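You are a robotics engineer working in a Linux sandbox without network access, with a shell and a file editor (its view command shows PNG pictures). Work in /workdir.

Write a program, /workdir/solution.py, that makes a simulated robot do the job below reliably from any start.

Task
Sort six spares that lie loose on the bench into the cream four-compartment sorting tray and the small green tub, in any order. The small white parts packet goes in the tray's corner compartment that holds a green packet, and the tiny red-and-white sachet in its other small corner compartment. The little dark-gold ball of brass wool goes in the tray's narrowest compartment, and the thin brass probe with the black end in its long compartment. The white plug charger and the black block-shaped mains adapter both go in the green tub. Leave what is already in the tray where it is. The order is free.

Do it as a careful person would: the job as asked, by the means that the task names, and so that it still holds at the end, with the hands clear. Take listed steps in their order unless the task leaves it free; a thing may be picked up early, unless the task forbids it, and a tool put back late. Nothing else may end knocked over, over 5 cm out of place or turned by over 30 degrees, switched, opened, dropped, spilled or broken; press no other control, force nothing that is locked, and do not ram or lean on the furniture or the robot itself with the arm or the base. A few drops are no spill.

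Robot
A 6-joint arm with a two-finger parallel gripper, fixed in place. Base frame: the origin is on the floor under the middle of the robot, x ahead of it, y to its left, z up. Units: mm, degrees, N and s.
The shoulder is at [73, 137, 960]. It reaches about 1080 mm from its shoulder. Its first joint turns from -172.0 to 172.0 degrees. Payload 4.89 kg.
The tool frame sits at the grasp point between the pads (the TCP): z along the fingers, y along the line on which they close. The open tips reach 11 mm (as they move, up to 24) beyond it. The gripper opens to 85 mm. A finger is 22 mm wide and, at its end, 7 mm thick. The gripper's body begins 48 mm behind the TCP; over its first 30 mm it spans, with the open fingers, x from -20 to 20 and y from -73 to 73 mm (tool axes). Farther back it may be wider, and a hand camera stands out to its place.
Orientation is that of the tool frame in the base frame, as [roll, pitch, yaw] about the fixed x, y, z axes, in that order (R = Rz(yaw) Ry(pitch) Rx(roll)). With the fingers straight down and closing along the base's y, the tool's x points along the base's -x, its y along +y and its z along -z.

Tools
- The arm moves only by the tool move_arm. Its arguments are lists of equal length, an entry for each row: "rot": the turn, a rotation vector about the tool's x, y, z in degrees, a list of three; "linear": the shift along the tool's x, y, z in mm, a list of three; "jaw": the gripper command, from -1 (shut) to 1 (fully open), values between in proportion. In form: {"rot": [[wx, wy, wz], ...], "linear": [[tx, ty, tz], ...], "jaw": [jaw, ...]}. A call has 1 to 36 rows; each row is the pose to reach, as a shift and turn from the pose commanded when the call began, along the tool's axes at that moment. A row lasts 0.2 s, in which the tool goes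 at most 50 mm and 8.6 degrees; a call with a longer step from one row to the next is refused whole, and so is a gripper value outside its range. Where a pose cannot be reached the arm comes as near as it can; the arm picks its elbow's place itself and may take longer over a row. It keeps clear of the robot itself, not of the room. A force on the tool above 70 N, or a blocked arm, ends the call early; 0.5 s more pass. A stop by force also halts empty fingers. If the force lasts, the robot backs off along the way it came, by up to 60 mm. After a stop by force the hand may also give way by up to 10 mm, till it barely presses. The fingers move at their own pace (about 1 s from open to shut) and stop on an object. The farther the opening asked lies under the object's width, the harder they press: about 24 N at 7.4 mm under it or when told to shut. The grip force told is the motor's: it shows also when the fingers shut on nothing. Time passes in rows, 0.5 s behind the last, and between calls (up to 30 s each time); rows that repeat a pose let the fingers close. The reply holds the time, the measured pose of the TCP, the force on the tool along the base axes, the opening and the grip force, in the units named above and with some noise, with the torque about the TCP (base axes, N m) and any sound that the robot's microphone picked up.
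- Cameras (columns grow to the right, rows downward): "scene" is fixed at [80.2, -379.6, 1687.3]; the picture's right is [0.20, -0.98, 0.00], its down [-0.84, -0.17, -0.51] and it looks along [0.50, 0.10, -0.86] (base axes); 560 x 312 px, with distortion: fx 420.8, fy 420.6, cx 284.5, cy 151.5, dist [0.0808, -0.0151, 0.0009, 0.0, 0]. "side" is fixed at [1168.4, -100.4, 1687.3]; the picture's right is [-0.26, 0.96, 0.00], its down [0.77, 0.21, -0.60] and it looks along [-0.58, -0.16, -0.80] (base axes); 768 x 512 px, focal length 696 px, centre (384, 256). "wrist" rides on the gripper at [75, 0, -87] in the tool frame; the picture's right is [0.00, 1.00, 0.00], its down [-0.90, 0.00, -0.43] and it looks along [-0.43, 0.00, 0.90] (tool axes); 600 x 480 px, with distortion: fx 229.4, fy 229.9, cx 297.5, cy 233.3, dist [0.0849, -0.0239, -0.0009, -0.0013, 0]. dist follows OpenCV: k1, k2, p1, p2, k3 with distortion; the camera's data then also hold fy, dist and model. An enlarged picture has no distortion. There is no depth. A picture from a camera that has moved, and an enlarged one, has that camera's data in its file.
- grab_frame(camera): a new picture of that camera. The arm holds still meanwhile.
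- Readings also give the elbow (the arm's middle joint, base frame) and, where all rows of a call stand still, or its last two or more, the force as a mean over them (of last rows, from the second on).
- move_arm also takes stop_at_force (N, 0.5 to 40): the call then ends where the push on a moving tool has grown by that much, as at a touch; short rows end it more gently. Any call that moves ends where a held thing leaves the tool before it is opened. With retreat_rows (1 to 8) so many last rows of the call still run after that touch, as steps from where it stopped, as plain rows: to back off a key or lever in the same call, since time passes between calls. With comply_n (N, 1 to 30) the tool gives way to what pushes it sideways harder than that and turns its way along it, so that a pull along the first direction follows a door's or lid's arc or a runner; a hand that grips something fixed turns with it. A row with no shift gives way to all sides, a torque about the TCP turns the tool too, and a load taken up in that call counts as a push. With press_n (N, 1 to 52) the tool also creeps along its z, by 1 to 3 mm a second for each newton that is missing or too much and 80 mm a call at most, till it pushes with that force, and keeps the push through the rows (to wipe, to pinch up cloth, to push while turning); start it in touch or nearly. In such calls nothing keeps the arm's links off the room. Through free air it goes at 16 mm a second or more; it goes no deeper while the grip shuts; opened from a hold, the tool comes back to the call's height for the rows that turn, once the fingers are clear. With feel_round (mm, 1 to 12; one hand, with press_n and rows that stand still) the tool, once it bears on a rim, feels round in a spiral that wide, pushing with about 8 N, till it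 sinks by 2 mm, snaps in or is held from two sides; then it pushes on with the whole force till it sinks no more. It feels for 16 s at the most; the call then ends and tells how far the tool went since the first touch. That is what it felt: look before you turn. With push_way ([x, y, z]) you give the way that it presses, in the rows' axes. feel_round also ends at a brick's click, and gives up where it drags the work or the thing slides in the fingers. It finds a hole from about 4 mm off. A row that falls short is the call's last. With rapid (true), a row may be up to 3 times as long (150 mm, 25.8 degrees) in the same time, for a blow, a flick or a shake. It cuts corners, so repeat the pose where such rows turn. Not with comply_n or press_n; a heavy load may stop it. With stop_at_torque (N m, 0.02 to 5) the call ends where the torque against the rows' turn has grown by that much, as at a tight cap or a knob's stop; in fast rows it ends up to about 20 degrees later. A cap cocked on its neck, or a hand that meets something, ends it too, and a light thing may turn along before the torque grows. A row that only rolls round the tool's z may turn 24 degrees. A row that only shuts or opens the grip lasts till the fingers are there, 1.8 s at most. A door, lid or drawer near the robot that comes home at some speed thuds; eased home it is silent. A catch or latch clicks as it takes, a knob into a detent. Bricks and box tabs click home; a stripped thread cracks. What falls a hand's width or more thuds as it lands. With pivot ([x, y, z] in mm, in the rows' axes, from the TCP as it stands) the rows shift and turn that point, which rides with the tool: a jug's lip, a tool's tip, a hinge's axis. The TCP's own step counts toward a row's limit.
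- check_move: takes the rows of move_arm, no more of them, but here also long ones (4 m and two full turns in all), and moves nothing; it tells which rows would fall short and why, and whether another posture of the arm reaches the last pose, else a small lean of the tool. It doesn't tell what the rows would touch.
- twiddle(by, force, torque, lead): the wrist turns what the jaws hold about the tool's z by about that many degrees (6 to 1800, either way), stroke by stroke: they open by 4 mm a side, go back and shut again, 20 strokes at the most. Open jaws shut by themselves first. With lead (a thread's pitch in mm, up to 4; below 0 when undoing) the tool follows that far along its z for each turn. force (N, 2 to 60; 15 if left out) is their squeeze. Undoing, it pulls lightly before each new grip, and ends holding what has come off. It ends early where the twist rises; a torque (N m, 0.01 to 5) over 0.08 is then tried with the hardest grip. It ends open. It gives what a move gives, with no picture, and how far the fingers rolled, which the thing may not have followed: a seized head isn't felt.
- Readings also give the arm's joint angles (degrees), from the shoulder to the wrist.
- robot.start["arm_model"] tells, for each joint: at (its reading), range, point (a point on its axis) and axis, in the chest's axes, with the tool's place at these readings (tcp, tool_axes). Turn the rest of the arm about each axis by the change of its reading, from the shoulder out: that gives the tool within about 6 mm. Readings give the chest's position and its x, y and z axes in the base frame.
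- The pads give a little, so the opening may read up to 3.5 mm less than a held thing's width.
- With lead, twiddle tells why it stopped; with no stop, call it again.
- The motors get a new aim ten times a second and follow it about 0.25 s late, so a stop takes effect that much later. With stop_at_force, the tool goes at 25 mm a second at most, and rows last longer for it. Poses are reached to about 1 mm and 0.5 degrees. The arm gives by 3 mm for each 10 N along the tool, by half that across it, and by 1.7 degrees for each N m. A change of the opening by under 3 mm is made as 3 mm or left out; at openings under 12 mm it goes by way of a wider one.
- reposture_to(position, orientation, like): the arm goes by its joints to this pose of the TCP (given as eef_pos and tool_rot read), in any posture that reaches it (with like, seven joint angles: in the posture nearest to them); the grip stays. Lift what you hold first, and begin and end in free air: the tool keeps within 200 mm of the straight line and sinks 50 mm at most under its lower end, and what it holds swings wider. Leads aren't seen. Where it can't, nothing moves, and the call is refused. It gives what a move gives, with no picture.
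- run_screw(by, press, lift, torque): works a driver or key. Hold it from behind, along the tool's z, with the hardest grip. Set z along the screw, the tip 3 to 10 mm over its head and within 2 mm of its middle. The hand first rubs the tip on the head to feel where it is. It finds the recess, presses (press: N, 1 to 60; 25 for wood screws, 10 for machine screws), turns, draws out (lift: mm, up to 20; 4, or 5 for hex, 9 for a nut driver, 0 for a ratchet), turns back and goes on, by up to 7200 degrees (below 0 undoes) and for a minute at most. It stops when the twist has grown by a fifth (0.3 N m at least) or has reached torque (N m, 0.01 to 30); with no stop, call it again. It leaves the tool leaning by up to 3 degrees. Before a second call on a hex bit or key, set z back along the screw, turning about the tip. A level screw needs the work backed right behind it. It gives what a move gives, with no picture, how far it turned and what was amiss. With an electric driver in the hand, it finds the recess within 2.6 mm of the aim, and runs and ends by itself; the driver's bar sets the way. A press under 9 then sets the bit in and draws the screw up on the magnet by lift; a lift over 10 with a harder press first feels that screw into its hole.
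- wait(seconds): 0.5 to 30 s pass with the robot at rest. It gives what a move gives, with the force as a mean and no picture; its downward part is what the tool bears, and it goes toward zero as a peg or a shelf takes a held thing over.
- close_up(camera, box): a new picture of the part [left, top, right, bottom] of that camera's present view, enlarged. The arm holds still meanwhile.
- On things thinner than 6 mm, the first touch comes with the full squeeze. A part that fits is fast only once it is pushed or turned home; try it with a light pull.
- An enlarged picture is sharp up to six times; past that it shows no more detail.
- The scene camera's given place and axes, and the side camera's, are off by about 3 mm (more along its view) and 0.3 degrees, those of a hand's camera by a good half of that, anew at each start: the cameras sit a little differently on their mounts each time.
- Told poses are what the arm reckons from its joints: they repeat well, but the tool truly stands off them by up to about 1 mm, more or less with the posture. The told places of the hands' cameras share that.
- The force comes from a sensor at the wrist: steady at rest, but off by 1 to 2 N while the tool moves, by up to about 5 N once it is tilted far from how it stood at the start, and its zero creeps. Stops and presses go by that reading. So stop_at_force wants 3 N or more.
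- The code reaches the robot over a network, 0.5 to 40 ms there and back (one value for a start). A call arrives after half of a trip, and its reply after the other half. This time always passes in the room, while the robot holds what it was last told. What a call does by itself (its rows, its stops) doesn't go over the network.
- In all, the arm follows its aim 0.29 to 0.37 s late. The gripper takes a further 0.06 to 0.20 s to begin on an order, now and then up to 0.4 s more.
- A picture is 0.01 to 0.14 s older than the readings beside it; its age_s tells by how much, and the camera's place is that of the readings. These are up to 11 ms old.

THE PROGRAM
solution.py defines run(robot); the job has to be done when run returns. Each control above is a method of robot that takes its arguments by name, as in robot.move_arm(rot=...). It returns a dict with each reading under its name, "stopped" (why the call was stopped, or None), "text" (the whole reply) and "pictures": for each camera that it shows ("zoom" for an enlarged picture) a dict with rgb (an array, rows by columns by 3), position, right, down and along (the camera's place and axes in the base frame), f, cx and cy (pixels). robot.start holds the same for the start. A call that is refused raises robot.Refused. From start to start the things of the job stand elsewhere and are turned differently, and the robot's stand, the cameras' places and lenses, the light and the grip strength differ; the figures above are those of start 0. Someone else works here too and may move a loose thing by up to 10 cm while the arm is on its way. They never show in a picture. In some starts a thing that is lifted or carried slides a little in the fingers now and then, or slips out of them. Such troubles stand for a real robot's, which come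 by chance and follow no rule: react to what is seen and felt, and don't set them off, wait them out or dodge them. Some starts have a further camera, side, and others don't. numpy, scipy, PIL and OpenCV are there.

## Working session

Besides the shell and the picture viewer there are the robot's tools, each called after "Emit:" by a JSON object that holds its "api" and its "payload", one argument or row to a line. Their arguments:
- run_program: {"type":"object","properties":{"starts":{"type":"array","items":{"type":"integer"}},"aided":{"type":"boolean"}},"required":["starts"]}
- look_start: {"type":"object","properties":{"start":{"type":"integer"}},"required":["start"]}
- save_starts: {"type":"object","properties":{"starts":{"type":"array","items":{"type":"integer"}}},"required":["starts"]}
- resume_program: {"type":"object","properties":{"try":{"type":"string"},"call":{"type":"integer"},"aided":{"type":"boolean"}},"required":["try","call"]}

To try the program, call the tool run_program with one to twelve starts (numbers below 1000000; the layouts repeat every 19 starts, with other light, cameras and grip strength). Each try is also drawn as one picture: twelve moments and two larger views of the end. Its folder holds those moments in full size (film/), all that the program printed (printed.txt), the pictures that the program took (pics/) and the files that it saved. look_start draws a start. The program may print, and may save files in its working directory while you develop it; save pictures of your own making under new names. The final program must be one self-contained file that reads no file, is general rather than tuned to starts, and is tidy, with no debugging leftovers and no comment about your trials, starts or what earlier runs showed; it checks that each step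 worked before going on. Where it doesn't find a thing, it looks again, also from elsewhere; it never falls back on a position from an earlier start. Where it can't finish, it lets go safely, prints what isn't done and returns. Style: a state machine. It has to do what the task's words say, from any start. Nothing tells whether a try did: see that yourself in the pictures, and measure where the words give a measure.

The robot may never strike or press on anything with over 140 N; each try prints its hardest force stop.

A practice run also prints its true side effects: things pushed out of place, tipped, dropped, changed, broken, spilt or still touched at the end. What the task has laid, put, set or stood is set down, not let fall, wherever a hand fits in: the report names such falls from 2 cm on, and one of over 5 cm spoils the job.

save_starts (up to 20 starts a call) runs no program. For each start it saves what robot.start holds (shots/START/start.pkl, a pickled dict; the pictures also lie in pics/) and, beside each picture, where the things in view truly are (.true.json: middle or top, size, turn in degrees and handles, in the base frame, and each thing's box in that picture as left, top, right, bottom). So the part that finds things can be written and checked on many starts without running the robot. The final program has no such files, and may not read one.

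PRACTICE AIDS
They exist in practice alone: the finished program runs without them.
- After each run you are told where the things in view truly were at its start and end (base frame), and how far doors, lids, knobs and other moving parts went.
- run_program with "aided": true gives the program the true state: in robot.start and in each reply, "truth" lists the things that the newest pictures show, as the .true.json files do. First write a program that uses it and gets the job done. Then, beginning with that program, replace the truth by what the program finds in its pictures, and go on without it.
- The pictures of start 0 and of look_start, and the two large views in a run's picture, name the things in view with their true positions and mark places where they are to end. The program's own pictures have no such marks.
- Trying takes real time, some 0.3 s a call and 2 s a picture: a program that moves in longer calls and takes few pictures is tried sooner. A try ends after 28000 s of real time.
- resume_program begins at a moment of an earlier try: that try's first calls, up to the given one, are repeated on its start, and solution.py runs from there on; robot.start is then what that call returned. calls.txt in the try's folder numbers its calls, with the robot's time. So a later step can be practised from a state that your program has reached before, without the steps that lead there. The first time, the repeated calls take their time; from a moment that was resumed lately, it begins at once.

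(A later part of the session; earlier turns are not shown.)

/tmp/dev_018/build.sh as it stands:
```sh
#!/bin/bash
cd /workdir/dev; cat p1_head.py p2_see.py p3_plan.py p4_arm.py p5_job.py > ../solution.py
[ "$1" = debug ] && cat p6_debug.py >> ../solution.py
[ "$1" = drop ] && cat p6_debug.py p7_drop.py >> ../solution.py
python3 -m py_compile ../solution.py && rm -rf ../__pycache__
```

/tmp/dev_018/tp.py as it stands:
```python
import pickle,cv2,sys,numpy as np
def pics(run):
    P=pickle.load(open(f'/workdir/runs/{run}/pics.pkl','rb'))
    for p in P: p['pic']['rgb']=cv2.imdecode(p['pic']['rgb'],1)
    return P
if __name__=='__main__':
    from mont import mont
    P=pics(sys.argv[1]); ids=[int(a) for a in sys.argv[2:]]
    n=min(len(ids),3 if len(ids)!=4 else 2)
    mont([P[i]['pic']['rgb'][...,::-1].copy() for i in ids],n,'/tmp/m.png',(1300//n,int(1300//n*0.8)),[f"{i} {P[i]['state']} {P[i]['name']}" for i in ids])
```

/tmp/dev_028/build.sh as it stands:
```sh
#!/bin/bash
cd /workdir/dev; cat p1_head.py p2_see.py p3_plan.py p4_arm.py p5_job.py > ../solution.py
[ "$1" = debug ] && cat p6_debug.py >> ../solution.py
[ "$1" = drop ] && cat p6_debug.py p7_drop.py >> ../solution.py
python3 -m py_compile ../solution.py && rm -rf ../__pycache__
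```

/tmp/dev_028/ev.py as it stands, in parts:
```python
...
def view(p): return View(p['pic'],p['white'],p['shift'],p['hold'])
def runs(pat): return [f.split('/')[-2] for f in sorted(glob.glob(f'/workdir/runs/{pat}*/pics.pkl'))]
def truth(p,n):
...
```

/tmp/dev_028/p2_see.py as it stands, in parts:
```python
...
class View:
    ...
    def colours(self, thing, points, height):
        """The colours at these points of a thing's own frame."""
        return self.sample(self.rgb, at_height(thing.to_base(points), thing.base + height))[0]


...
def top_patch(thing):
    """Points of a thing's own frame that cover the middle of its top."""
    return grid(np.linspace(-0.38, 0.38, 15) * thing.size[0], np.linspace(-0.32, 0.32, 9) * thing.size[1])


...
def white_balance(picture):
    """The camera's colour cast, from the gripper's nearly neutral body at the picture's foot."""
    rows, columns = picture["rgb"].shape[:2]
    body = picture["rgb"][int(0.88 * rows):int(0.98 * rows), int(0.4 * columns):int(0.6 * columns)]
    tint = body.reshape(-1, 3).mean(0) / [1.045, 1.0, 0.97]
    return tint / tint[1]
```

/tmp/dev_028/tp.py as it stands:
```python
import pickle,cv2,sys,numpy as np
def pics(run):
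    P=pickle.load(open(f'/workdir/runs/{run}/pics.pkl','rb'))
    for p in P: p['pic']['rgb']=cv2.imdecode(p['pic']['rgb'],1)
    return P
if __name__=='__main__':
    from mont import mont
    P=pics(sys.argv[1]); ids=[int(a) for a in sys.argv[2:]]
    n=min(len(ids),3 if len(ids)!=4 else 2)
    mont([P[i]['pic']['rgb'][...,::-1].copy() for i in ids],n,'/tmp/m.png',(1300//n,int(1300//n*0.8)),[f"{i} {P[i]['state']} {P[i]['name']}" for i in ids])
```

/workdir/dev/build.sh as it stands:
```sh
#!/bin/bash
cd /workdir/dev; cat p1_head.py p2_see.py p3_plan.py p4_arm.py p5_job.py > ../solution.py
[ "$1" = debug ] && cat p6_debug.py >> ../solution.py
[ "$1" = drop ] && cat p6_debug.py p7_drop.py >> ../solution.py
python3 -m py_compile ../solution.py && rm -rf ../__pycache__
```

View /tmp/m.png

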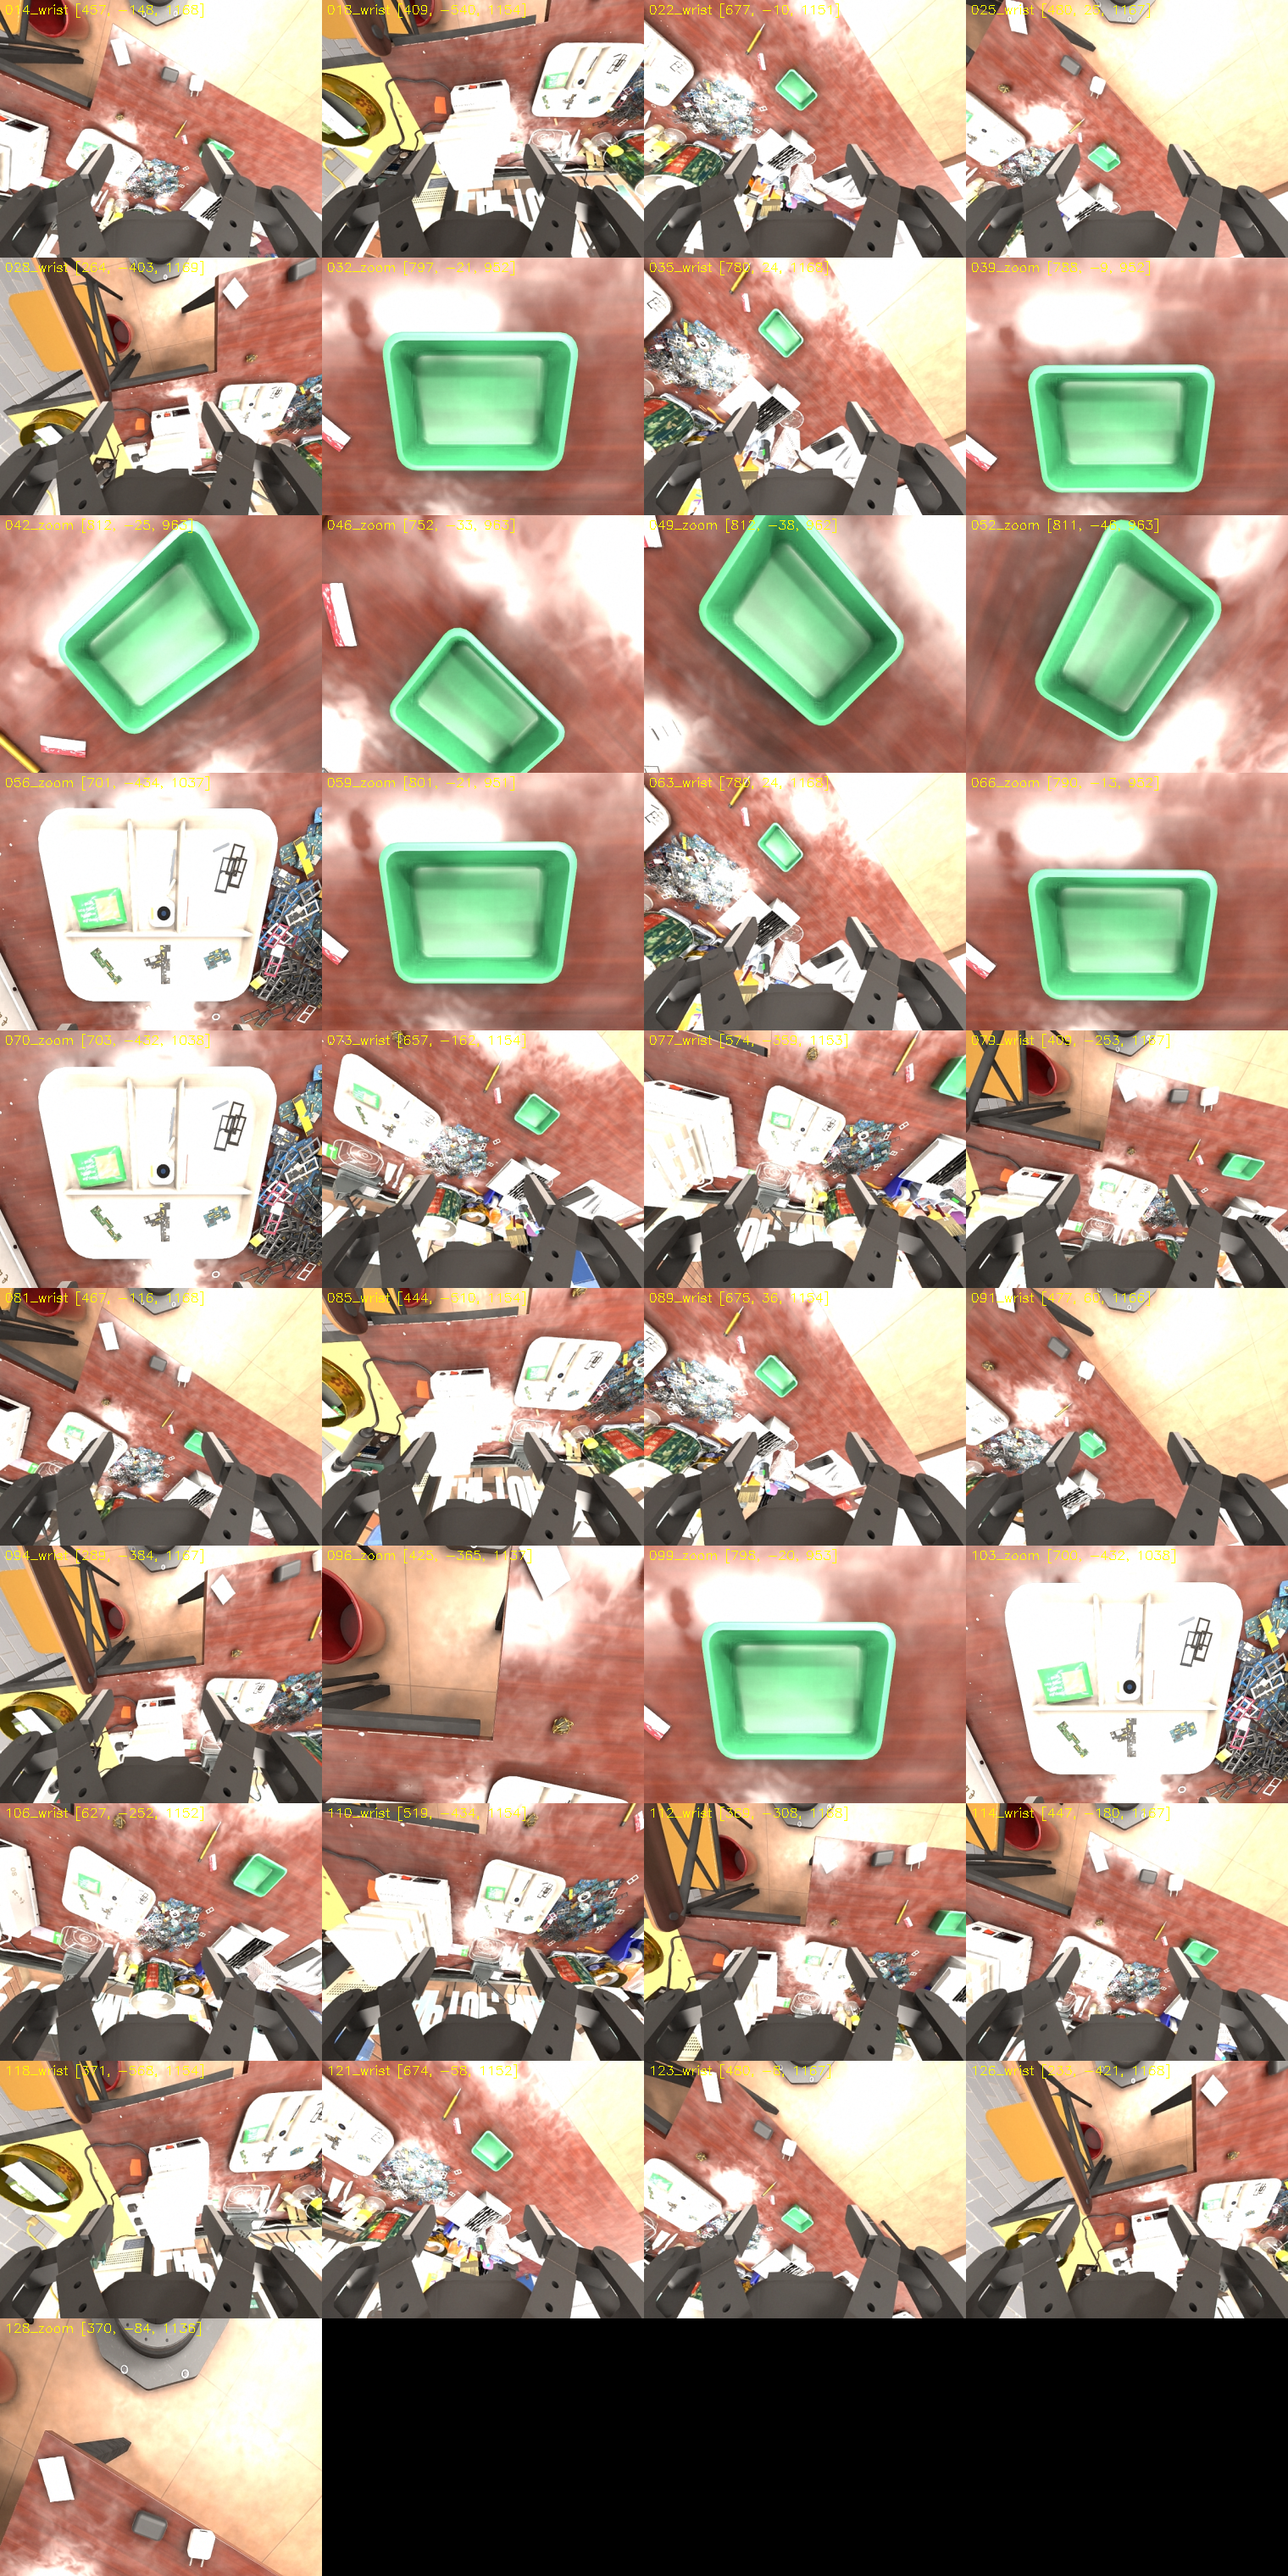

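Emit:
{"api": "save_starts", "payload": {
  "starts": [1000,1001,1002,1003,1004,1005,1006,1007,1008,1009,1010,1011,1012,1013,1014,1015,1016,1017,1018,1019]
}}

```text
shots/1000: start.pkl, pics/000_scene.true.json, pics/000_wrist.true.json, pics/000_side.true.json
shots/1001: start.pkl, pics/000_scene.true.json, pics/000_wrist.true.json, pics/000_side.true.json
shots/1002: start.pkl, pics/000_scene.true.json, pics/000_wrist.true.json, pics/000_side.true.json
shots/1003: start.pkl, pics/000_scene.true.json, pics/000_wrist.true.json, pics/000_side.true.json
shots/1004: start.pkl, pics/000_scene.true.json, pics/000_wrist.true.json, pics/000_side.true.json
shots/1005: start.pkl, pics/000_scene.true.json, pics/000_wrist.true.json, pics/000_side.true.json
shots/1006: start.pkl, pics/000_scene.true.json, pics/000_wrist.true.json, pics/000_side.true.json
shots/1007: start.pkl, pics/000_scene.true.json, pics/000_wrist.true.json, pics/000_side.true.json
shots/1008: start.pkl, pics/000_scene.true.json, pics/000_wrist.true.json, pics/000_side.true.json
shots/1009: start.pkl, pics/000_scene.true.json, pics/000_wrist.true.json, pics/000_side.true.json
shots/1010: start.pkl, pics/000_scene.true.json, pics/000_wrist.true.json, pics/000_side.true.json
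shots/1011: start.pkl, pics/000_scene.true.json, pics/000_wrist.true.json, pics/000_side.true.json
shots/1012: start.pkl, pics/000_scene.true.json, pics/000_wrist.true.json, pics/000_side.true.json
shots/1013: start.pkl, pics/000_scene.true.json, pics/000_wrist.true.json, pics/000_side.true.json
shots/1014: start.pkl, pics/000_scene.true.json, pics/000_wrist.true.json, pics/000_side.true.json
shots/1015: start.pkl, pics/000_scene.true.json, pics/000_wrist.true.json, pics/000_side.true.json
shots/1016: start.pkl, pics/000_scene.true.json, pics/000_wrist.true.json, pics/000_side.true.json
shots/1017: start.pkl, pics/000_scene.true.json, pics/000_wrist.true.json, pics/000_side.true.json
shots/1018: start.pkl, pics/000_scene.true.json, pics/000_wrist.true.json, pics/000_side.true.json
shots/1019: start.pkl, pics/000_scene.true.json, pics/000_wrist.true.json, pics/000_side.true.json
```

Emit:
{"api": "save_starts", "payload": {
  "starts": [1020,1021,1022,1023,1024,1025,1026,1027,1028,1029,1030,1031,1032,1033,1034,1035,1036,1037,1038,1039]
}}

```text
shots/1020: start.pkl, pics/000_scene.true.json, pics/000_wrist.true.json, pics/000_side.true.json
shots/1021: start.pkl, pics/000_scene.true.json, pics/000_wrist.true.json, pics/000_side.true.json
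shots/1022: start.pkl, pics/000_scene.true.json, pics/000_wrist.true.json, pics/000_side.true.json
shots/1023: start.pkl, pics/000_scene.true.json, pics/000_wrist.true.json, pics/000_side.true.json
shots/1024: start.pkl, pics/000_scene.true.json, pics/000_wrist.true.json, pics/000_side.true.json
shots/1025: start.pkl, pics/000_scene.true.json, pics/000_wrist.true.json, pics/000_side.true.json
shots/1026: start.pkl, pics/000_scene.true.json, pics/000_wrist.true.json, pics/000_side.true.json
shots/1027: start.pkl, pics/000_scene.true.json, pics/000_wrist.true.json, pics/000_side.true.json
shots/1028: start.pkl, pics/000_scene.true.json, pics/000_wrist.true.json, pics/000_side.true.json
shots/1029: start.pkl, pics/000_scene.true.json, pics/000_wrist.true.json, pics/000_side.true.json
shots/1030: start.pkl, pics/000_scene.true.json, pics/000_wrist.true.json, pics/000_side.true.json
shots/1031: start.pkl, pics/000_scene.true.json, pics/000_wrist.true.json, pics/000_side.true.json
shots/1032: start.pkl, pics/000_scene.true.json, pics/000_wrist.true.json, pics/000_side.true.json
shots/1033: start.pkl, pics/000_scene.true.json, pics/000_wrist.true.json, pics/000_side.true.json
shots/1034: start.pkl, pics/000_scene.true.json, pics/000_wrist.true.json, pics/000_side.true.json
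shots/1035: start.pkl, pics/000_scene.true.json, pics/000_wrist.true.json, pics/000_side.true.json
shots/1036: start.pkl, pics/000_scene.true.json, pics/000_wrist.true.json, pics/000_side.true.json
shots/1037: start.pkl, pics/000_scene.true.json, pics/000_wrist.true.json, pics/000_side.true.json
shots/1038: start.pkl, pics/000_scene.true.json, pics/000_wrist.true.json, pics/000_side.true.json
shots/1039: start.pkl, pics/000_scene.true.json, pics/000_wrist.true.json, pics/000_side.true.json
```

Emit:
{"api": "save_starts", "payload": {
  "starts": [1040,1041,1042,1043,1044,1045,1046,1047,1048,1049,1050,1051,1052,1053,1054,1055,1056,1057,1058,1059]
}}

```text
shots/1040: start.pkl, pics/000_scene.true.json, pics/000_wrist.true.json, pics/000_side.true.json
shots/1041: start.pkl, pics/000_scene.true.json, pics/000_wrist.true.json, pics/000_side.true.json
shots/1042: start.pkl, pics/000_scene.true.json, pics/000_wrist.true.json, pics/000_side.true.json
shots/1043: start.pkl, pics/000_scene.true.json, pics/000_wrist.true.json, pics/000_side.true.json
shots/1044: start.pkl, pics/000_scene.true.json, pics/000_wrist.true.json, pics/000_side.true.json
shots/1045: start.pkl, pics/000_scene.true.json, pics/000_wrist.true.json, pics/000_side.true.json
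shots/1046: start.pkl, pics/000_scene.true.json, pics/000_wrist.true.json, pics/000_side.true.json
shots/1047: start.pkl, pics/000_scene.true.json, pics/000_wrist.true.json, pics/000_side.true.json
shots/1048: start.pkl, pics/000_scene.true.json, pics/000_wrist.true.json, pics/000_side.true.json
shots/1049: start.pkl, pics/000_scene.true.json, pics/000_wrist.true.json, pics/000_side.true.json
shots/1050: start.pkl, pics/000_scene.true.json, pics/000_wrist.true.json, pics/000_side.true.json
shots/1051: start.pkl, pics/000_scene.true.json, pics/000_wrist.true.json, pics/000_side.true.json
shots/1052: start.pkl, pics/000_scene.true.json, pics/000_wrist.true.json, pics/000_side.true.json
shots/1053: start.pkl, pics/000_scene.true.json, pics/000_wrist.true.json, pics/000_side.true.json
shots/1054: start.pkl, pics/000_scene.true.json, pics/000_wrist.true.json, pics/000_side.true.json
shots/1055: start.pkl, pics/000_scene.true.json, pics/000_wrist.true.json, pics/000_side.true.json
shots/1056: start.pkl, pics/000_scene.true.json, pics/000_wrist.true.json, pics/000_side.true.json
shots/1057: start.pkl, pics/000_scene.true.json, pics/000_wrist.true.json, pics/000_side.true.json
shots/1058: start.pkl, pics/000_scene.true.json, pics/000_wrist.true.json, pics/000_side.true.json
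shots/1059: start.pkl, pics/000_scene.true.json, pics/000_wrist.true.json, pics/000_side.true.json
```

Emit:
{"api": "save_starts", "payload": {
  "starts": [1060,1061,1062,1063,1064,1065,1066,1067,1068,1069,1070,1071,1072,1073,1074,1075,1076,1077,1078,1079]
}}

```text
shots/1060: start.pkl, pics/000_scene.true.json, pics/000_wrist.true.json, pics/000_side.true.json
shots/1061: start.pkl, pics/000_scene.true.json, pics/000_wrist.true.json, pics/000_side.true.json
shots/1062: start.pkl, pics/000_scene.true.json, pics/000_wrist.true.json, pics/000_side.true.json
shots/1063: start.pkl, pics/000_scene.true.json, pics/000_wrist.true.json, pics/000_side.true.json
shots/1064: start.pkl, pics/000_scene.true.json, pics/000_wrist.true.json, pics/000_side.true.json
shots/1065: start.pkl, pics/000_scene.true.json, pics/000_wrist.true.json, pics/000_side.true.json
shots/1066: start.pkl, pics/000_scene.true.json, pics/000_wrist.true.json, pics/000_side.true.json
shots/1067: start.pkl, pics/000_scene.true.json, pics/000_wrist.true.json, pics/000_side.true.json
shots/1068: start.pkl, pics/000_scene.true.json, pics/000_wrist.true.json, pics/000_side.true.json
shots/1069: start.pkl, pics/000_scene.true.json, pics/000_wrist.true.json, pics/000_side.true.json
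shots/1070: start.pkl, pics/000_scene.true.json, pics/000_wrist.true.json, pics/000_side.true.json
shots/1071: start.pkl, pics/000_scene.true.json, pics/000_wrist.true.json, pics/000_side.true.json
shots/1072: start.pkl, pics/000_scene.true.json, pics/000_wrist.true.json, pics/000_side.true.json
shots/1073: start.pkl, pics/000_scene.true.json, pics/000_wrist.true.json, pics/000_side.true.json
shots/1074: start.pkl, pics/000_scene.true.json, pics/000_wrist.true.json, pics/000_side.true.json
shots/1075: start.pkl, pics/000_scene.true.json, pics/000_wrist.true.json, pics/000_side.true.json
shots/1076: start.pkl, pics/000_scene.true.json, pics/000_wrist.true.json, pics/000_side.true.json
shots/1077: start.pkl, pics/000_scene.true.json, pics/000_wrist.true.json, pics/000_side.true.json
shots/1078: start.pkl, pics/000_scene.true.json, pics/000_wrist.true.json, pics/000_side.true.json
shots/1079: start.pkl, pics/000_scene.true.json, pics/000_wrist.true.json, pics/000_side.true.json
```

Emit:
{"api": "save_starts", "payload": {
  "starts": [1080,1081,1082,1083,1084,1085,1086,1087,1088,1089,1090,1091,1092,1093,1094,1095,1096,1097,1098,1099]
}}

```text
shots/1080: start.pkl, pics/000_scene.true.json, pics/000_wrist.true.json, pics/000_side.true.json
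shots/1081: start.pkl, pics/000_scene.true.json, pics/000_wrist.true.json, pics/000_side.true.json
shots/1082: start.pkl, pics/000_scene.true.json, pics/000_wrist.true.json, pics/000_side.true.json
shots/1083: start.pkl, pics/000_scene.true.json, pics/000_wrist.true.json, pics/000_side.true.json
shots/1084: start.pkl, pics/000_scene.true.json, pics/000_wrist.true.json, pics/000_side.true.json
shots/1085: start.pkl, pics/000_scene.true.json, pics/000_wrist.true.json, pics/000_side.true.json
shots/1086: start.pkl, pics/000_scene.true.json, pics/000_wrist.true.json, pics/000_side.true.json
shots/1087: start.pkl, pics/000_scene.true.json, pics/000_wrist.true.json, pics/000_side.true.json
shots/1088: start.pkl, pics/000_scene.true.json, pics/000_wrist.true.json, pics/000_side.true.json
shots/1089: start.pkl, pics/000_scene.true.json, pics/000_wrist.true.json, pics/000_side.true.json
shots/1090: start.pkl, pics/000_scene.true.json, pics/000_wrist.true.json, pics/000_side.true.json
shots/1091: start.pkl, pics/000_scene.true.json, pics/000_wrist.true.json, pics/000_side.true.json
shots/1092: start.pkl, pics/000_scene.true.json, pics/000_wrist.true.json, pics/000_side.true.json
shots/1093: start.pkl, pics/000_scene.true.json, pics/000_wrist.true.json, pics/000_side.true.json
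shots/1094: start.pkl, pics/000_scene.true.json, pics/000_wrist.true.json, pics/000_side.true.json
shots/1095: start.pkl, pics/000_scene.true.json, pics/000_wrist.true.json, pics/000_side.true.json
shots/1096: start.pkl, pics/000_scene.true.json, pics/000_wrist.true.json, pics/000_side.true.json
shots/1097: start.pkl, pics/000_scene.true.json, pics/000_wrist.true.json, pics/000_side.true.json
shots/1098: start.pkl, pics/000_scene.true.json, pics/000_wrist.true.json, pics/000_side.true.json
shots/1099: start.pkl, pics/000_scene.true.json, pics/000_wrist.true.json, pics/000_side.true.json
```

```bash
cd /workdir; cat > dev/expo.py <<'E'
import glob,cv2,numpy as np
R={}
for f in glob.glob('/workdir/runs/*/pics/000_wrist.png')+glob.glob('/workdir/shots/*/pics/000_wrist.png'):
    d=f.split('/')[3]; s=int(d.split('start')[-1])
    im=cv2.imread(f)[...,::-1]; sc=cv2.imread(f.replace('wrist','scene'))
    R[s]=(im[422:470,240:360].reshape(-1,3).mean(0),np.median(im[:240,:,1]),(im[:240].min(-1)>250).mean(),np.median(sc[...,1]) if sc is not None else 0)
L=sorted(R.items(),key=lambda kv:kv[1][0][1])
print(len(L))
for s,v in L[:6]+L[-10:]: print(s,v[0].round().astype(int),int(v[1]),round(v[2],2),'scene',v[3])
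E
python3 dev/expo.py
```

```text
181
1047 [27 25 23] 110 0.0 scene 104.0
1017 [31 28 24] 89 0.0 scene 89.0
1044 [29 28 25] 100 0.0 scene 106.0
1065 [29 28 27] 100 0.0 scene 94.0
1093 [29 28 25] 93 0.0 scene 103.0
1060 [30 28 26] 79 0.0 scene 77.0
124 [47 44 42] 123 0.0 scene 105.0
1074 [49 45 41] 153 0.0 scene 109.0
1035 [50 46 41] 134 0.0 scene 88.0
1091 [47 46 43] 104 0.0 scene 100.0
1089 [48 46 44] 131 0.01 scene 102.0
105 [52 48 43] 149 0.01 scene 100.0
1033 [51 48 44] 149 0.01 scene 95.0
119 [51 49 46] 126 0.0 scene 106.0
1020 [57 55 52] 172 0.03 scene 109.0
125 [74 69 64] 202 0.13 scene 103.0
```

```bash
cd /workdir; cat dev/ev1.py; cat dev/dbg.py; cat runs/028_start125/pics/056_zoom.json; nproc
```

```text
from ev import *
from multiprocessing import Pool
import collections
names=sys.argv[2].split(',') if len(sys.argv)>2 else SPARES
def job(r):
    P=pics(r); out=[]
    for i,p in enumerate(P):
        if p['hold']: continue
        v=view(p); high=v.position[2]>1030 and p['pic']['rgb'].shape[0]==480
        if high and p['state']!='survey': continue
        if not high and p['state'] not in('look','check','final_check','map_tray'): continue
        tray,tub=truth(p,'tray'),truth(p,'tub')
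        for n in names:
            t=truth(p,n)
            if t is None: continue
            if high: 
                c=v.position[:2]+80*unit(bearing(v.position)); F=find(v,n,c,440,least=.5,possible=on_bench); mode='wide'; R=440
                #_share(v,(f.xy+(np.hypot(*f.size[:2])/2+10)*unit(np.arange(0,360,10.)))[None])[0]>.35]
            elif p['state']=='look': c=p['pose'][0][:2]-40*unit(bearing(-p['pose'][1][:,0])); R=110; F=find(v,n,c,R,least=.6); mode='look'
            else:
                k=tray if v.position[2]>1000 else tub; c=k.xy; R=np.hypot(*k.size[:2])/2; mode='in_'+k.name
                F=[]
                for b in (FLOOR,FLOOR+9,FLOOR+20): F+=[f for f in find(v,n,c,R,b,least=.5) if box_distance(k.to_own(f.xy),np.array(k.size[:2])/2)<0]
                F=distinct(F)
            corners=t.to_base(np.array([[1,1],[1,-1],[-1,1],[-1,-1]])*(np.array(t.size[:2])/2+5))
            vis=v.sample(v.rgb,at_height(corners,t.base+t.size[2]/2)[None])[1].all() and np.linalg.norm(t.xy-c)<R
            inside=[k.name for k in (tray,tub) if box_distance(k.to_own(t.xy),np.array(k.size[:2])/2)<0]
            if mode.startswith('in_'): vis=vis and inside==[mode[3:]]
            elif inside: vis=False
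            hit=[f for f in F if np.linalg.norm(f.xy-t.xy)<14]
            if vis: out.append((n,mode,'hit' if hit else 'miss',r[:3]+r[9:],i,hit[0].score if hit else 0))
            for f in F:
                if np.linalg.norm(f.xy-t.xy)>=14: out.append((n,mode,'false',r[:3]+r[9:],i,f.score))
    return out
if __name__=='__main__':
    O=sum(Pool(2).map(job,sum([runs(a) for a in sys.argv[1].split(',')],[])),[])
    G=collections.defaultdict(list)
    for o in O: G[o[:2]].append(o[2:])
    for k in sorted(G):
        g=G[k]; h=[x[3] for x in g if x[0]=='hit']; m=[x for x in g if x[0]=='miss']; f=sorted([x for x in g if x[0]=='false'],key=lambda x:-x[3])
        print(k,'hits',len(h),np.percentile(h,[0,10,50]).round(2) if h else '','miss',len(m),['%s:%d'%x[1:3] for x in m[:4]],'false',len(f),['%s:%d:%.2f'%x[1:] for x in f[:4]])
from ev import *
C={}
def dbg(a,n):
    r,i=a.split(':'); r=r[:3]+'_start'+r[3:]
    if r not in C: C[r]=pics(r)
    p=C[r][int(i)]; v=view(p); t=truth(p,n); R=440 if v.position[2]>1030 else 110
    print(a,n,'true',t.xy,round(t.yaw%180),'fit@true %.2f'%fit(v,t).score,'col %.2f'%colour_share(v,t))
    for k,g in enumerate(likely_places(v,n,t.xy,R,BENCH)):
        if np.linalg.norm(g.xy-t.xy)<20:
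            f=fit(v,g); print('   rank',k,g.xy.round(),g.yaw,'col %.2f'%colour_share(v,g),'->',f.xy.round(),round(f.yaw),'%.2f col %.2f'%(f.score,colour_share(v,f)),is_lookalike(v,f),'bench %.2f'%bench_share(v,(f.xy+(np.hypot(*f.size[:2])/2+10)*unit(np.arange(0,360,10.)))[None])[0])
if __name__=='__main__':
    for a in sys.argv[1:]: dbg(*a.split('/'))
{"position": [700.9, -433.6, 1037.2], "right": [0.811, 0.585, 0.001], "down": [0.5288, -0.7338, 0.4266], "along": [0.2502, -0.3454, -0.9045], "f": 397.9, "cx": 295.2, "cy": 407.5, "age_s": 0.045}2
```

```bash
cd /workdir/dev; cat ev.py; cat > t_gain.py <<'E'
from ev import *
import cv2
out=[]
for r in sum([runs(a) for a in ('010','013','014','017','024','027')],[]):
    P=pics(r); im=cv2.imread(f'/workdir/runs/{r}/pics/000_wrist.png')
    body=im[422:470,240:360,1].mean(); row={}
    for p in P:
        if p['state']=='map_tray' and 'tray' not in row:
            v=view(p); t=truth(p,'tray'); row['tray']=np.median(v.colours(t,top_patch(t),4)[...,1])
        if p['state']=='look' and p['name'] not in row and not p['hold']:
            v=view(p); t=truth(p,p['name'])
            if t is not None: row[p['name']]=np.median(v.colours(t,top_patch(t),t.size[2])[...,1])
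    out.append((body,r,row))
for b,r,row in sorted(out,key=lambda x:x[0]): print(round(b),r,{k:int(row.get(k,0)) for k in('tray','adapter','charger','packet','ball')})
E
python3 t_gain.py
```

```text
import sys,glob,time
for f in ('p1_head','p2_see','p3_plan'): exec(open(f'/workdir/dev/{f}.py').read())
from tp import pics
TN={'charger':'plug charger','adapter':'mains adapter','probe':'brass probe','ball':'brass wool ball','sachet':'paste sachet','packet':'narrow parts packet'}
def view(p): return View(p['pic'],p['white'],p['shift'],p['hold'])
def runs(pat): return [f.split('/')[-2] for f in sorted(glob.glob(f'/workdir/runs/{pat}*/pics.pkl'))]
def truth(p,n):
    t=p['truth'].get(TN.get(n))
    if n=='tray':
        t=p['truth'].get('front middle compartment'); y=t['yaw']+180; c=np.array(t.get('centre',t.get('top')))[:2]
        return Thing(n,c+2*unit(y)-40*unit(y+90),y,KINDS[n].sizes[0])
    if n=='tub':
        t=p['truth'].get('green tub'); return Thing(n,np.array(t.get('centre',t.get('top')))[:2],t['yaw'],KINDS[n].sizes[0])
    if t is None: return None
    c=np.array(t['centre'][:2]); y=t['yaw']; sz=KINDS[n].sizes[0]
    if n=='charger': c=c-9*unit(y)
    return Thing(n,c,y,sz,t['foot_top_z'][0])
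30 017_start62 {'tray': 155, 'adapter': 49, 'charger': 203, 'packet': 199, 'ball': 52}
30 027_start71 {'tray': 170, 'adapter': 61, 'charger': 214, 'packet': 207, 'ball': 53}
31 014_start15 {'tray': 171, 'adapter': 65, 'charger': 207, 'packet': 177, 'ball': 49}
31 013_start6 {'tray': 178, 'adapter': 67, 'charger': 243, 'packet': 215, 'ball': 63}
33 014_start17 {'tray': 181, 'adapter': 64, 'charger': 240, 'packet': 214, 'ball': 59}
34 017_start60 {'tray': 183, 'adapter': 72, 'charger': 253, 'packet': 211, 'ball': 64}
34 024_start123 {'tray': 179, 'adapter': 57, 'charger': 247, 'packet': 214, 'ball': 57}
34 013_start12 {'tray': 192, 'adapter': 61, 'charger': 235, 'packet': 207, 'ball': 53}
34 024_start70 {'tray': 161, 'adapter': 62, 'charger': 229, 'packet': 207, 'ball': 55}
34 014_start42 {'tray': 169, 'adapter': 61, 'charger': 234, 'packet': 221, 'ball': 44}
34 024_start69 {'tray': 170, 'adapter': 59, 'charger': 223, 'packet': 201, 'ball': 48}
34 017_start58 {'tray': 176, 'adapter': 60, 'charger': 245, 'packet': 207, 'ball': 49}
35 017_start57 {'tray': 174, 'adapter': 66, 'charger': 247, 'packet': 223, 'ball': 61}
35 017_start65 {'tray': 160, 'adapter': 57, 'charger': 220, 'packet': 193, 'ball': 50}
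35 013_start10 {'tray': 201, 'adapter': 60, 'charger': 254, 'packet': 225, 'ball': 61}
35 010_start3 {'tray': 184, 'adapter': 62, 'charger': 228, 'packet': 215, 'ball': 58}
36 010_start0 {'tray': 152, 'adapter': 58, 'charger': 45, 'packet': 194, 'ball': 54}
36 014_start14 {'tray': 175, 'adapter': 62, 'charger': 253, 'packet': 207, 'ball': 58}
36 014_start18 {'tray': 196, 'adapter': 61, 'charger': 230, 'packet': 206, 'ball': 57}
37 017_start66 {'tray': 192, 'adapter': 54, 'charger': 234, 'packet': 203, 'ball': 51}
37 013_start9 {'tray': 0, 'adapter': 0, 'charger': 0, 'packet': 0, 'ball': 0}
37 014_start9 {'tray': 166, 'adapter': 68, 'charger': 245, 'packet': 197, 'ball': 59}
37 013_start7 {'tray': 0, 'adapter': 0, 'charger': 0, 'packet': 0, 'ball': 0}
37 014_start7 {'tray': 180, 'adapter': 77, 'charger': 222, 'packet': 229, 'ball': 61}
38 010_start1 {'tray': 219, 'adapter': 85, 'charger': 250, 'packet': 250, 'ball': 64}
38 010_start4 {'tray': 203, 'adapter': 60, 'charger': 238, 'packet': 236, 'ball': 69}
38 027_start72 {'tray': 178, 'adapter': 66, 'charger': 233, 'packet': 232, 'ball': 50}
38 024_start67 {'tray': 174, 'adapter': 53, 'charger': 227, 'packet': 199, 'ball': 56}
38 017_start64 {'tray': 172, 'adapter': 68, 'charger': 239, 'packet': 228, 'ball': 58}
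40 017_start59 {'tray': 199, 'adapter': 57, 'charger': 254, 'packet': 214, 'ball': 57}
40 017_start61 {'tray': 206, 'adapter': 70, 'charger': 252, 'packet': 252, 'ball': 61}
40 014_start38 {'tray': 185, 'adapter': 71, 'charger': 235, 'packet': 210, 'ball': 58}
41 024_start68 {'tray': 187, 'adapter': 76, 'charger': 234, 'packet': 218, 'ball': 59}
41 013_start13 {'tray': 219, 'adapter': 79, 'charger': 253, 'packet': 253, 'ball': 67}
41 013_start8 {'tray': 180, 'adapter': 61, 'charger': 230, 'packet': 216, 'ball': 59}
43 013_start11 {'tray': 180, 'adapter': 64, 'charger': 236, 'packet': 194, 'ball': 59}
43 010_start5 {'tray': 205, 'adapter': 64, 'charger': 225, 'packet': 216, 'ball': 57}
43 010_start2 {'tray': 213, 'adapter': 63, 'charger': 237, 'packet': 229, 'ball': 64}
44 017_start63 {'tray': 199, 'adapter': 61, 'charger': 226, 'packet': 212, 'ball': 62}
44 014_start16 {'tray': 203, 'adapter': 69, 'charger': 243, 'packet': 227, 'ball': 64}
44 014_start46 {'tray': 201, 'adapter': 65, 'charger': 242, 'packet': 226, 'ball': 66}
49 024_start119 {'tray': 215, 'adapter': 82, 'charger': 254, 'packet': 230, 'ball': 72}
```

```bash
cd /workdir/dev; python3 - <<'E'
s=open('p2_see.py').read()
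s=s.replace('''    """The camera's colour cast, from the gripper's nearly neutral body at the picture's foot."""''','''    """The camera's colour cast and over- or underexposure, from the gripper's grey body at the picture's foot."""''')
s=s.replace('''    return tint / tint[1]
''','''    return tint / np.clip(tint[1], 33, 42)
''')
open('p2_see.py','w').write(s)
E
./build.sh debug
```

```text
(no output)
```

Emit:
{"api": "run_program", "payload": {
  "starts": [125,1020,1047],
  "aided": true
}}

```text
start 125: the program ran to its end; ended at 1099 s after 767 calls; force stops 0; side effects: none; picture: runs/034_start125/film.png
truly, at the start (base frame, mm): plug charger middle [550.0, -56.0, 762.0], turned -21.0 degrees; green tub top [813.0, -35.0, 752.0], turned -135.0 degrees; mains adapter middle [493.0, -125.0, 763.0], turned -124.0 degrees; brass wool ball middle [571.0, -330.0, 760.0], turned -22.0 degrees; front middle compartment top [696.0, -429.0, 752.0], turned -144.0 degrees; brass probe middle [690.0, -138.0, 754.0], turned -135.0 degrees; long back compartment top [755.0, -507.0, 752.0], turned -144.0 degrees; paste sachet middle [740.0, -134.0, 752.0], turned 180.0 degrees; front left compartment top [753.0, -388.0, 752.0], turned -144.0 degrees; narrow parts packet middle [397.0, -240.0, 759.0], turned -7.0 degrees; front right compartment top [640.0, -470.0, 752.0], turned -144.0 degrees; antenna strip middle [703.0, -407.0, 753.0], turned -60.0 degrees
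truly, at the end (base frame, mm): plug charger middle [805.0, -41.0, 773.0], turned 44.0 degrees; green tub top [812.0, -35.0, 752.0], turned -136.0 degrees; mains adapter middle [832.0, -17.0, 765.0], turned 134.0 degrees; brass wool ball middle [680.0, -414.0, 763.0], turned 44.0 degrees; front middle compartment top [696.0, -429.0, 752.0], turned -144.0 degrees; brass probe middle [717.0, -528.0, 756.0], turned -85.0 degrees; long back compartment top [755.0, -507.0, 752.0], turned -144.0 degrees; paste sachet middle [762.0, -415.0, 757.0], turned 118.0 degrees; front left compartment top [753.0, -388.0, 752.0], turned -144.0 degrees; narrow parts packet middle [625.0, -453.0, 761.0], turned -54.0 degrees; front right compartment top [640.0, -470.0, 752.0], turned -144.0 degrees; charging board middle [751.0, -508.0, 755.0], turned -125.0 degrees; sorting tray middle [721.0, -461.0, 762.0], turned -144.0 degrees; charging board middle [765.0, -503.0, 753.0], turned -52.0 degrees; camera cover middle [720.0, -452.0, 755.0], turned -53.0 degrees; camera cover middle [717.0, -451.0, 753.0], turned -46.0 degrees
truly, parts that move: middle storage box front latch turns from 0 (shut) to 80 (open) degrees: 0 at the start, 0 to 0 on the way, 0 at the end; top storage box front latch turns from 0 (shut) to 80 (open) degrees: 0 at the start, 0 to 0 on the way, 0 at the end; bottom storage box front latch turns from 0 (shut) to 80 (open) degrees: 0 at the start, 0 to 0 on the way, 0 at the end; temperature up key slides from 0 (shut) to 2 (open) mm: -0 at the start, -0 to -0 on the way, -0 at the end; temperature down key slides from 0 (shut) to 2 (open) mm: -0 at the start, -0 to -0 on the way, -0 at the end; separator power switch turns from -12 (shut) to 12 (open) degrees: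 -12 at the start, -12 to -12 on the way, -12 at the end; top storage box lid turns from 0 (shut) to 170 (open) degrees: -0 at the start, -0 to -0 on the way, -0 at the end; middle storage box lid turns from 0 (shut) to 170 (open) degrees: -0 at the start, -0 to -0 on the way, -0 at the end
the packet is not seen in its place; the probe is not seen in its place; not done: packet, probe

start 1020: the program ran to its end; ended at 562 s after 430 calls; force stops 0; side effects: none; picture: runs/034_start1020/film.png
truly, at the start (base frame, mm): plug charger middle [414.0, -261.0, 762.0], turned 114.0 degrees; green tub top [813.0, -35.0, 752.0], turned -135.0 degrees; mains adapter middle [735.0, 117.0, 763.0], turned 131.0 degrees; brass wool ball middle [511.0, -325.0, 760.0], turned -77.0 degrees; front middle compartment top [696.0, -429.0, 752.0], turned -144.0 degrees; brass probe middle [690.0, -138.0, 754.0], turned -135.0 degrees; long back compartment top [755.0, -507.0, 752.0], turned -144.0 degrees; paste sachet middle [477.0, -146.0, 752.0], turned -117.0 degrees; front left compartment top [753.0, -388.0, 752.0], turned -144.0 degrees; narrow parts packet middle [567.0, -129.0, 759.0], turned -22.0 degrees; front right compartment top [640.0, -470.0, 752.0], turned -144.0 degrees; good parts tub middle [813.0, -35.0, 770.0], turned -135.0 degrees
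truly, at the end (base frame, mm): plug charger middle [801.0, -50.0, 774.0], turned 44.0 degrees; green tub top [804.0, -44.0, 752.0], turned -136.0 degrees; mains adapter middle [824.0, -23.0, 765.0], turned 134.0 degrees; brass wool ball middle [679.0, -416.0, 763.0], turned -12.0 degrees; front middle compartment top [696.0, -429.0, 752.0], turned -144.0 degrees; brass probe middle [717.0, -530.0, 756.0], turned -84.0 degrees; long back compartment top [755.0, -507.0, 752.0], turned -144.0 degrees; paste sachet middle [785.0, -405.0, 757.0], turned -54.0 degrees; front left compartment top [753.0, -388.0, 752.0], turned -144.0 degrees; narrow parts packet middle [627.0, -454.0, 761.0], turned -54.0 degrees; front right compartment top [640.0, -470.0, 752.0], turned -144.0 degrees; charging board middle [751.0, -508.0, 755.0], turned -125.0 degrees; sorting tray middle [721.0, -461.0, 762.0], turned -144.0 degrees; charging board middle [765.0, -503.0, 753.0], turned -52.0 degrees; camera cover middle [720.0, -452.0, 755.0], turned -53.0 degrees; camera cover middle [717.0, -451.0, 753.0], turned -46.0 degrees
truly, parts that move: front carton flap turns from 0 (shut) to 190 (open) degrees: 172 at the start, 172 to 172 on the way, 172 at the end; carton lid turns from 0 (shut) to 200 (open) degrees: 187.2 at the start, 187.2 to 187.2 on the way, 187.2 at the end; middle storage box front latch turns from 0 (shut) to 80 (open) degrees: 0 at the start, 0 to 0 on the way, 0 at the end; bottom storage box front latch turns from 0 (shut) to 80 (open) degrees: 0 at the start, 0 to 0 on the way, 0 at the end; top storage box front latch turns from 0 (shut) to 80 (open) degrees: 0 at the start, 0 to 0 on the way, 0 at the end; separator power switch turns from -12 (shut)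 to 12 (open) degrees: -12 at the start, -12 to -12 on the way, -12 at the end; temperature up key slides from 0 (shut) to 2 (open) mm: -0 at the start, -0 to -0 on the way, -0 at the end
the packet is not seen in its place; not done: packet

start 1047: the program ran to its end; ended at 313 s after 180 calls; force stops 0; side effects: none; picture: runs/034_start1047/film.png
truly, at the start (base frame, mm): plug charger middle [564.0, -182.0, 762.0], turned -145.0 degrees; green tub top [778.0, 0.0, 752.0], turned -135.0 degrees; mains adapter middle [666.0, 7.0, 763.0], turned -127.0 degrees; brass wool ball middle [448.0, -247.0, 760.0], turned 167.0 degrees; front middle compartment top [661.0, -394.0, 752.0], turned -144.0 degrees; brass probe middle [655.0, -103.0, 754.0], turned -135.0 degrees; long back compartment top [719.0, -471.0, 752.0], turned -144.0 degrees; paste sachet middle [635.0, -204.0, 752.0], turned 9.0 degrees; front left compartment top [718.0, -352.0, 752.0], turned -144.0 degrees; narrow parts packet middle [465.0, -161.0, 759.0], turned 31.0 degrees; front right compartment top [605.0, -435.0, 752.0], turned -144.0 degrees; charging board middle [776.0, -233.0, 755.0], turned -135.0 degrees; good parts tub middle [778.0, 0.0, 770.0], turned -135.0 degrees; side key middle [698.0, -322.0, 753.0], turned -122.0 degrees; charging board middle [790.0, -217.0, 751.0], turned 65.0 degrees; charging board middle [776.0, -253.0, 751.0], turned 129.0 degrees
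truly, at the end (base frame, mm): plug charger middle [772.0, -4.0, 773.0], turned 45.0 degrees; green tub top [778.0, 1.0, 752.0], turned -135.0 degrees; mains adapter middle [797.0, 22.0, 765.0], turned 135.0 degrees; brass wool ball middle [640.0, -379.0, 763.0], turned -128.0 degrees; front middle compartment top [661.0, -394.0, 752.0], turned -144.0 degrees; brass probe middle [682.0, -494.0, 756.0], turned -84.0 degrees; long back compartment top [719.0, -471.0, 752.0], turned -144.0 degrees; paste sachet middle [694.0, -350.0, 755.0], turned 43.0 degrees; front left compartment top [718.0, -352.0, 752.0], turned -144.0 degrees; narrow parts packet middle [591.0, -419.0, 761.0], turned -54.0 degrees; front right compartment top [605.0, -435.0, 752.0], turned -144.0 degrees; charging board middle [715.0, -473.0, 755.0], turned -125.0 degrees; sorting tray middle [686.0, -426.0, 762.0], turned -144.0 degrees; charging board middle [730.0, -468.0, 753.0], turned -52.0 degrees; camera cover middle [685.0, -417.0, 755.0], turned -53.0 degrees; camera cover middle [682.0, -416.0, 753.0], turned -46.0 degrees
truly, parts that move: middle storage box front latch turns from 0 (shut) to 80 (open) degrees: 0 at the start, 0 to 0 on the way, 0 at the end; top storage box front latch turns from 0 (shut) to 80 (open) degrees: 0 at the start, 0 to 0 on the way, 0 at the end; bottom storage box front latch turns from 0 (shut) to 80 (open) degrees: 0 at the start, 0 to 0 on the way, 0 at the end; temperature up key slides from 0 (shut) to 2 (open) mm: -0 at the start, -0 to -0 on the way, -0 at the end; top storage box lid turns from 0 (shut) to 170 (open) degrees: -0 at the start, -0 to -0 on the way, -0 at the end; middle storage box lid turns from 0 (shut) to 170 (open) degrees: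 -0 at the start, -0 to -0 on the way, -0 at the end; front carton flap turns from 0 (shut) to 190 (open) degrees: 172 at the start, 172 to 172 on the way, 172 at the end; carton lid turns from 0 (shut) to 200 (open) degrees: 187.2 at the start, 187.2 to 187.2 on the way, 187.2 at the end
all six spares are sorted
```

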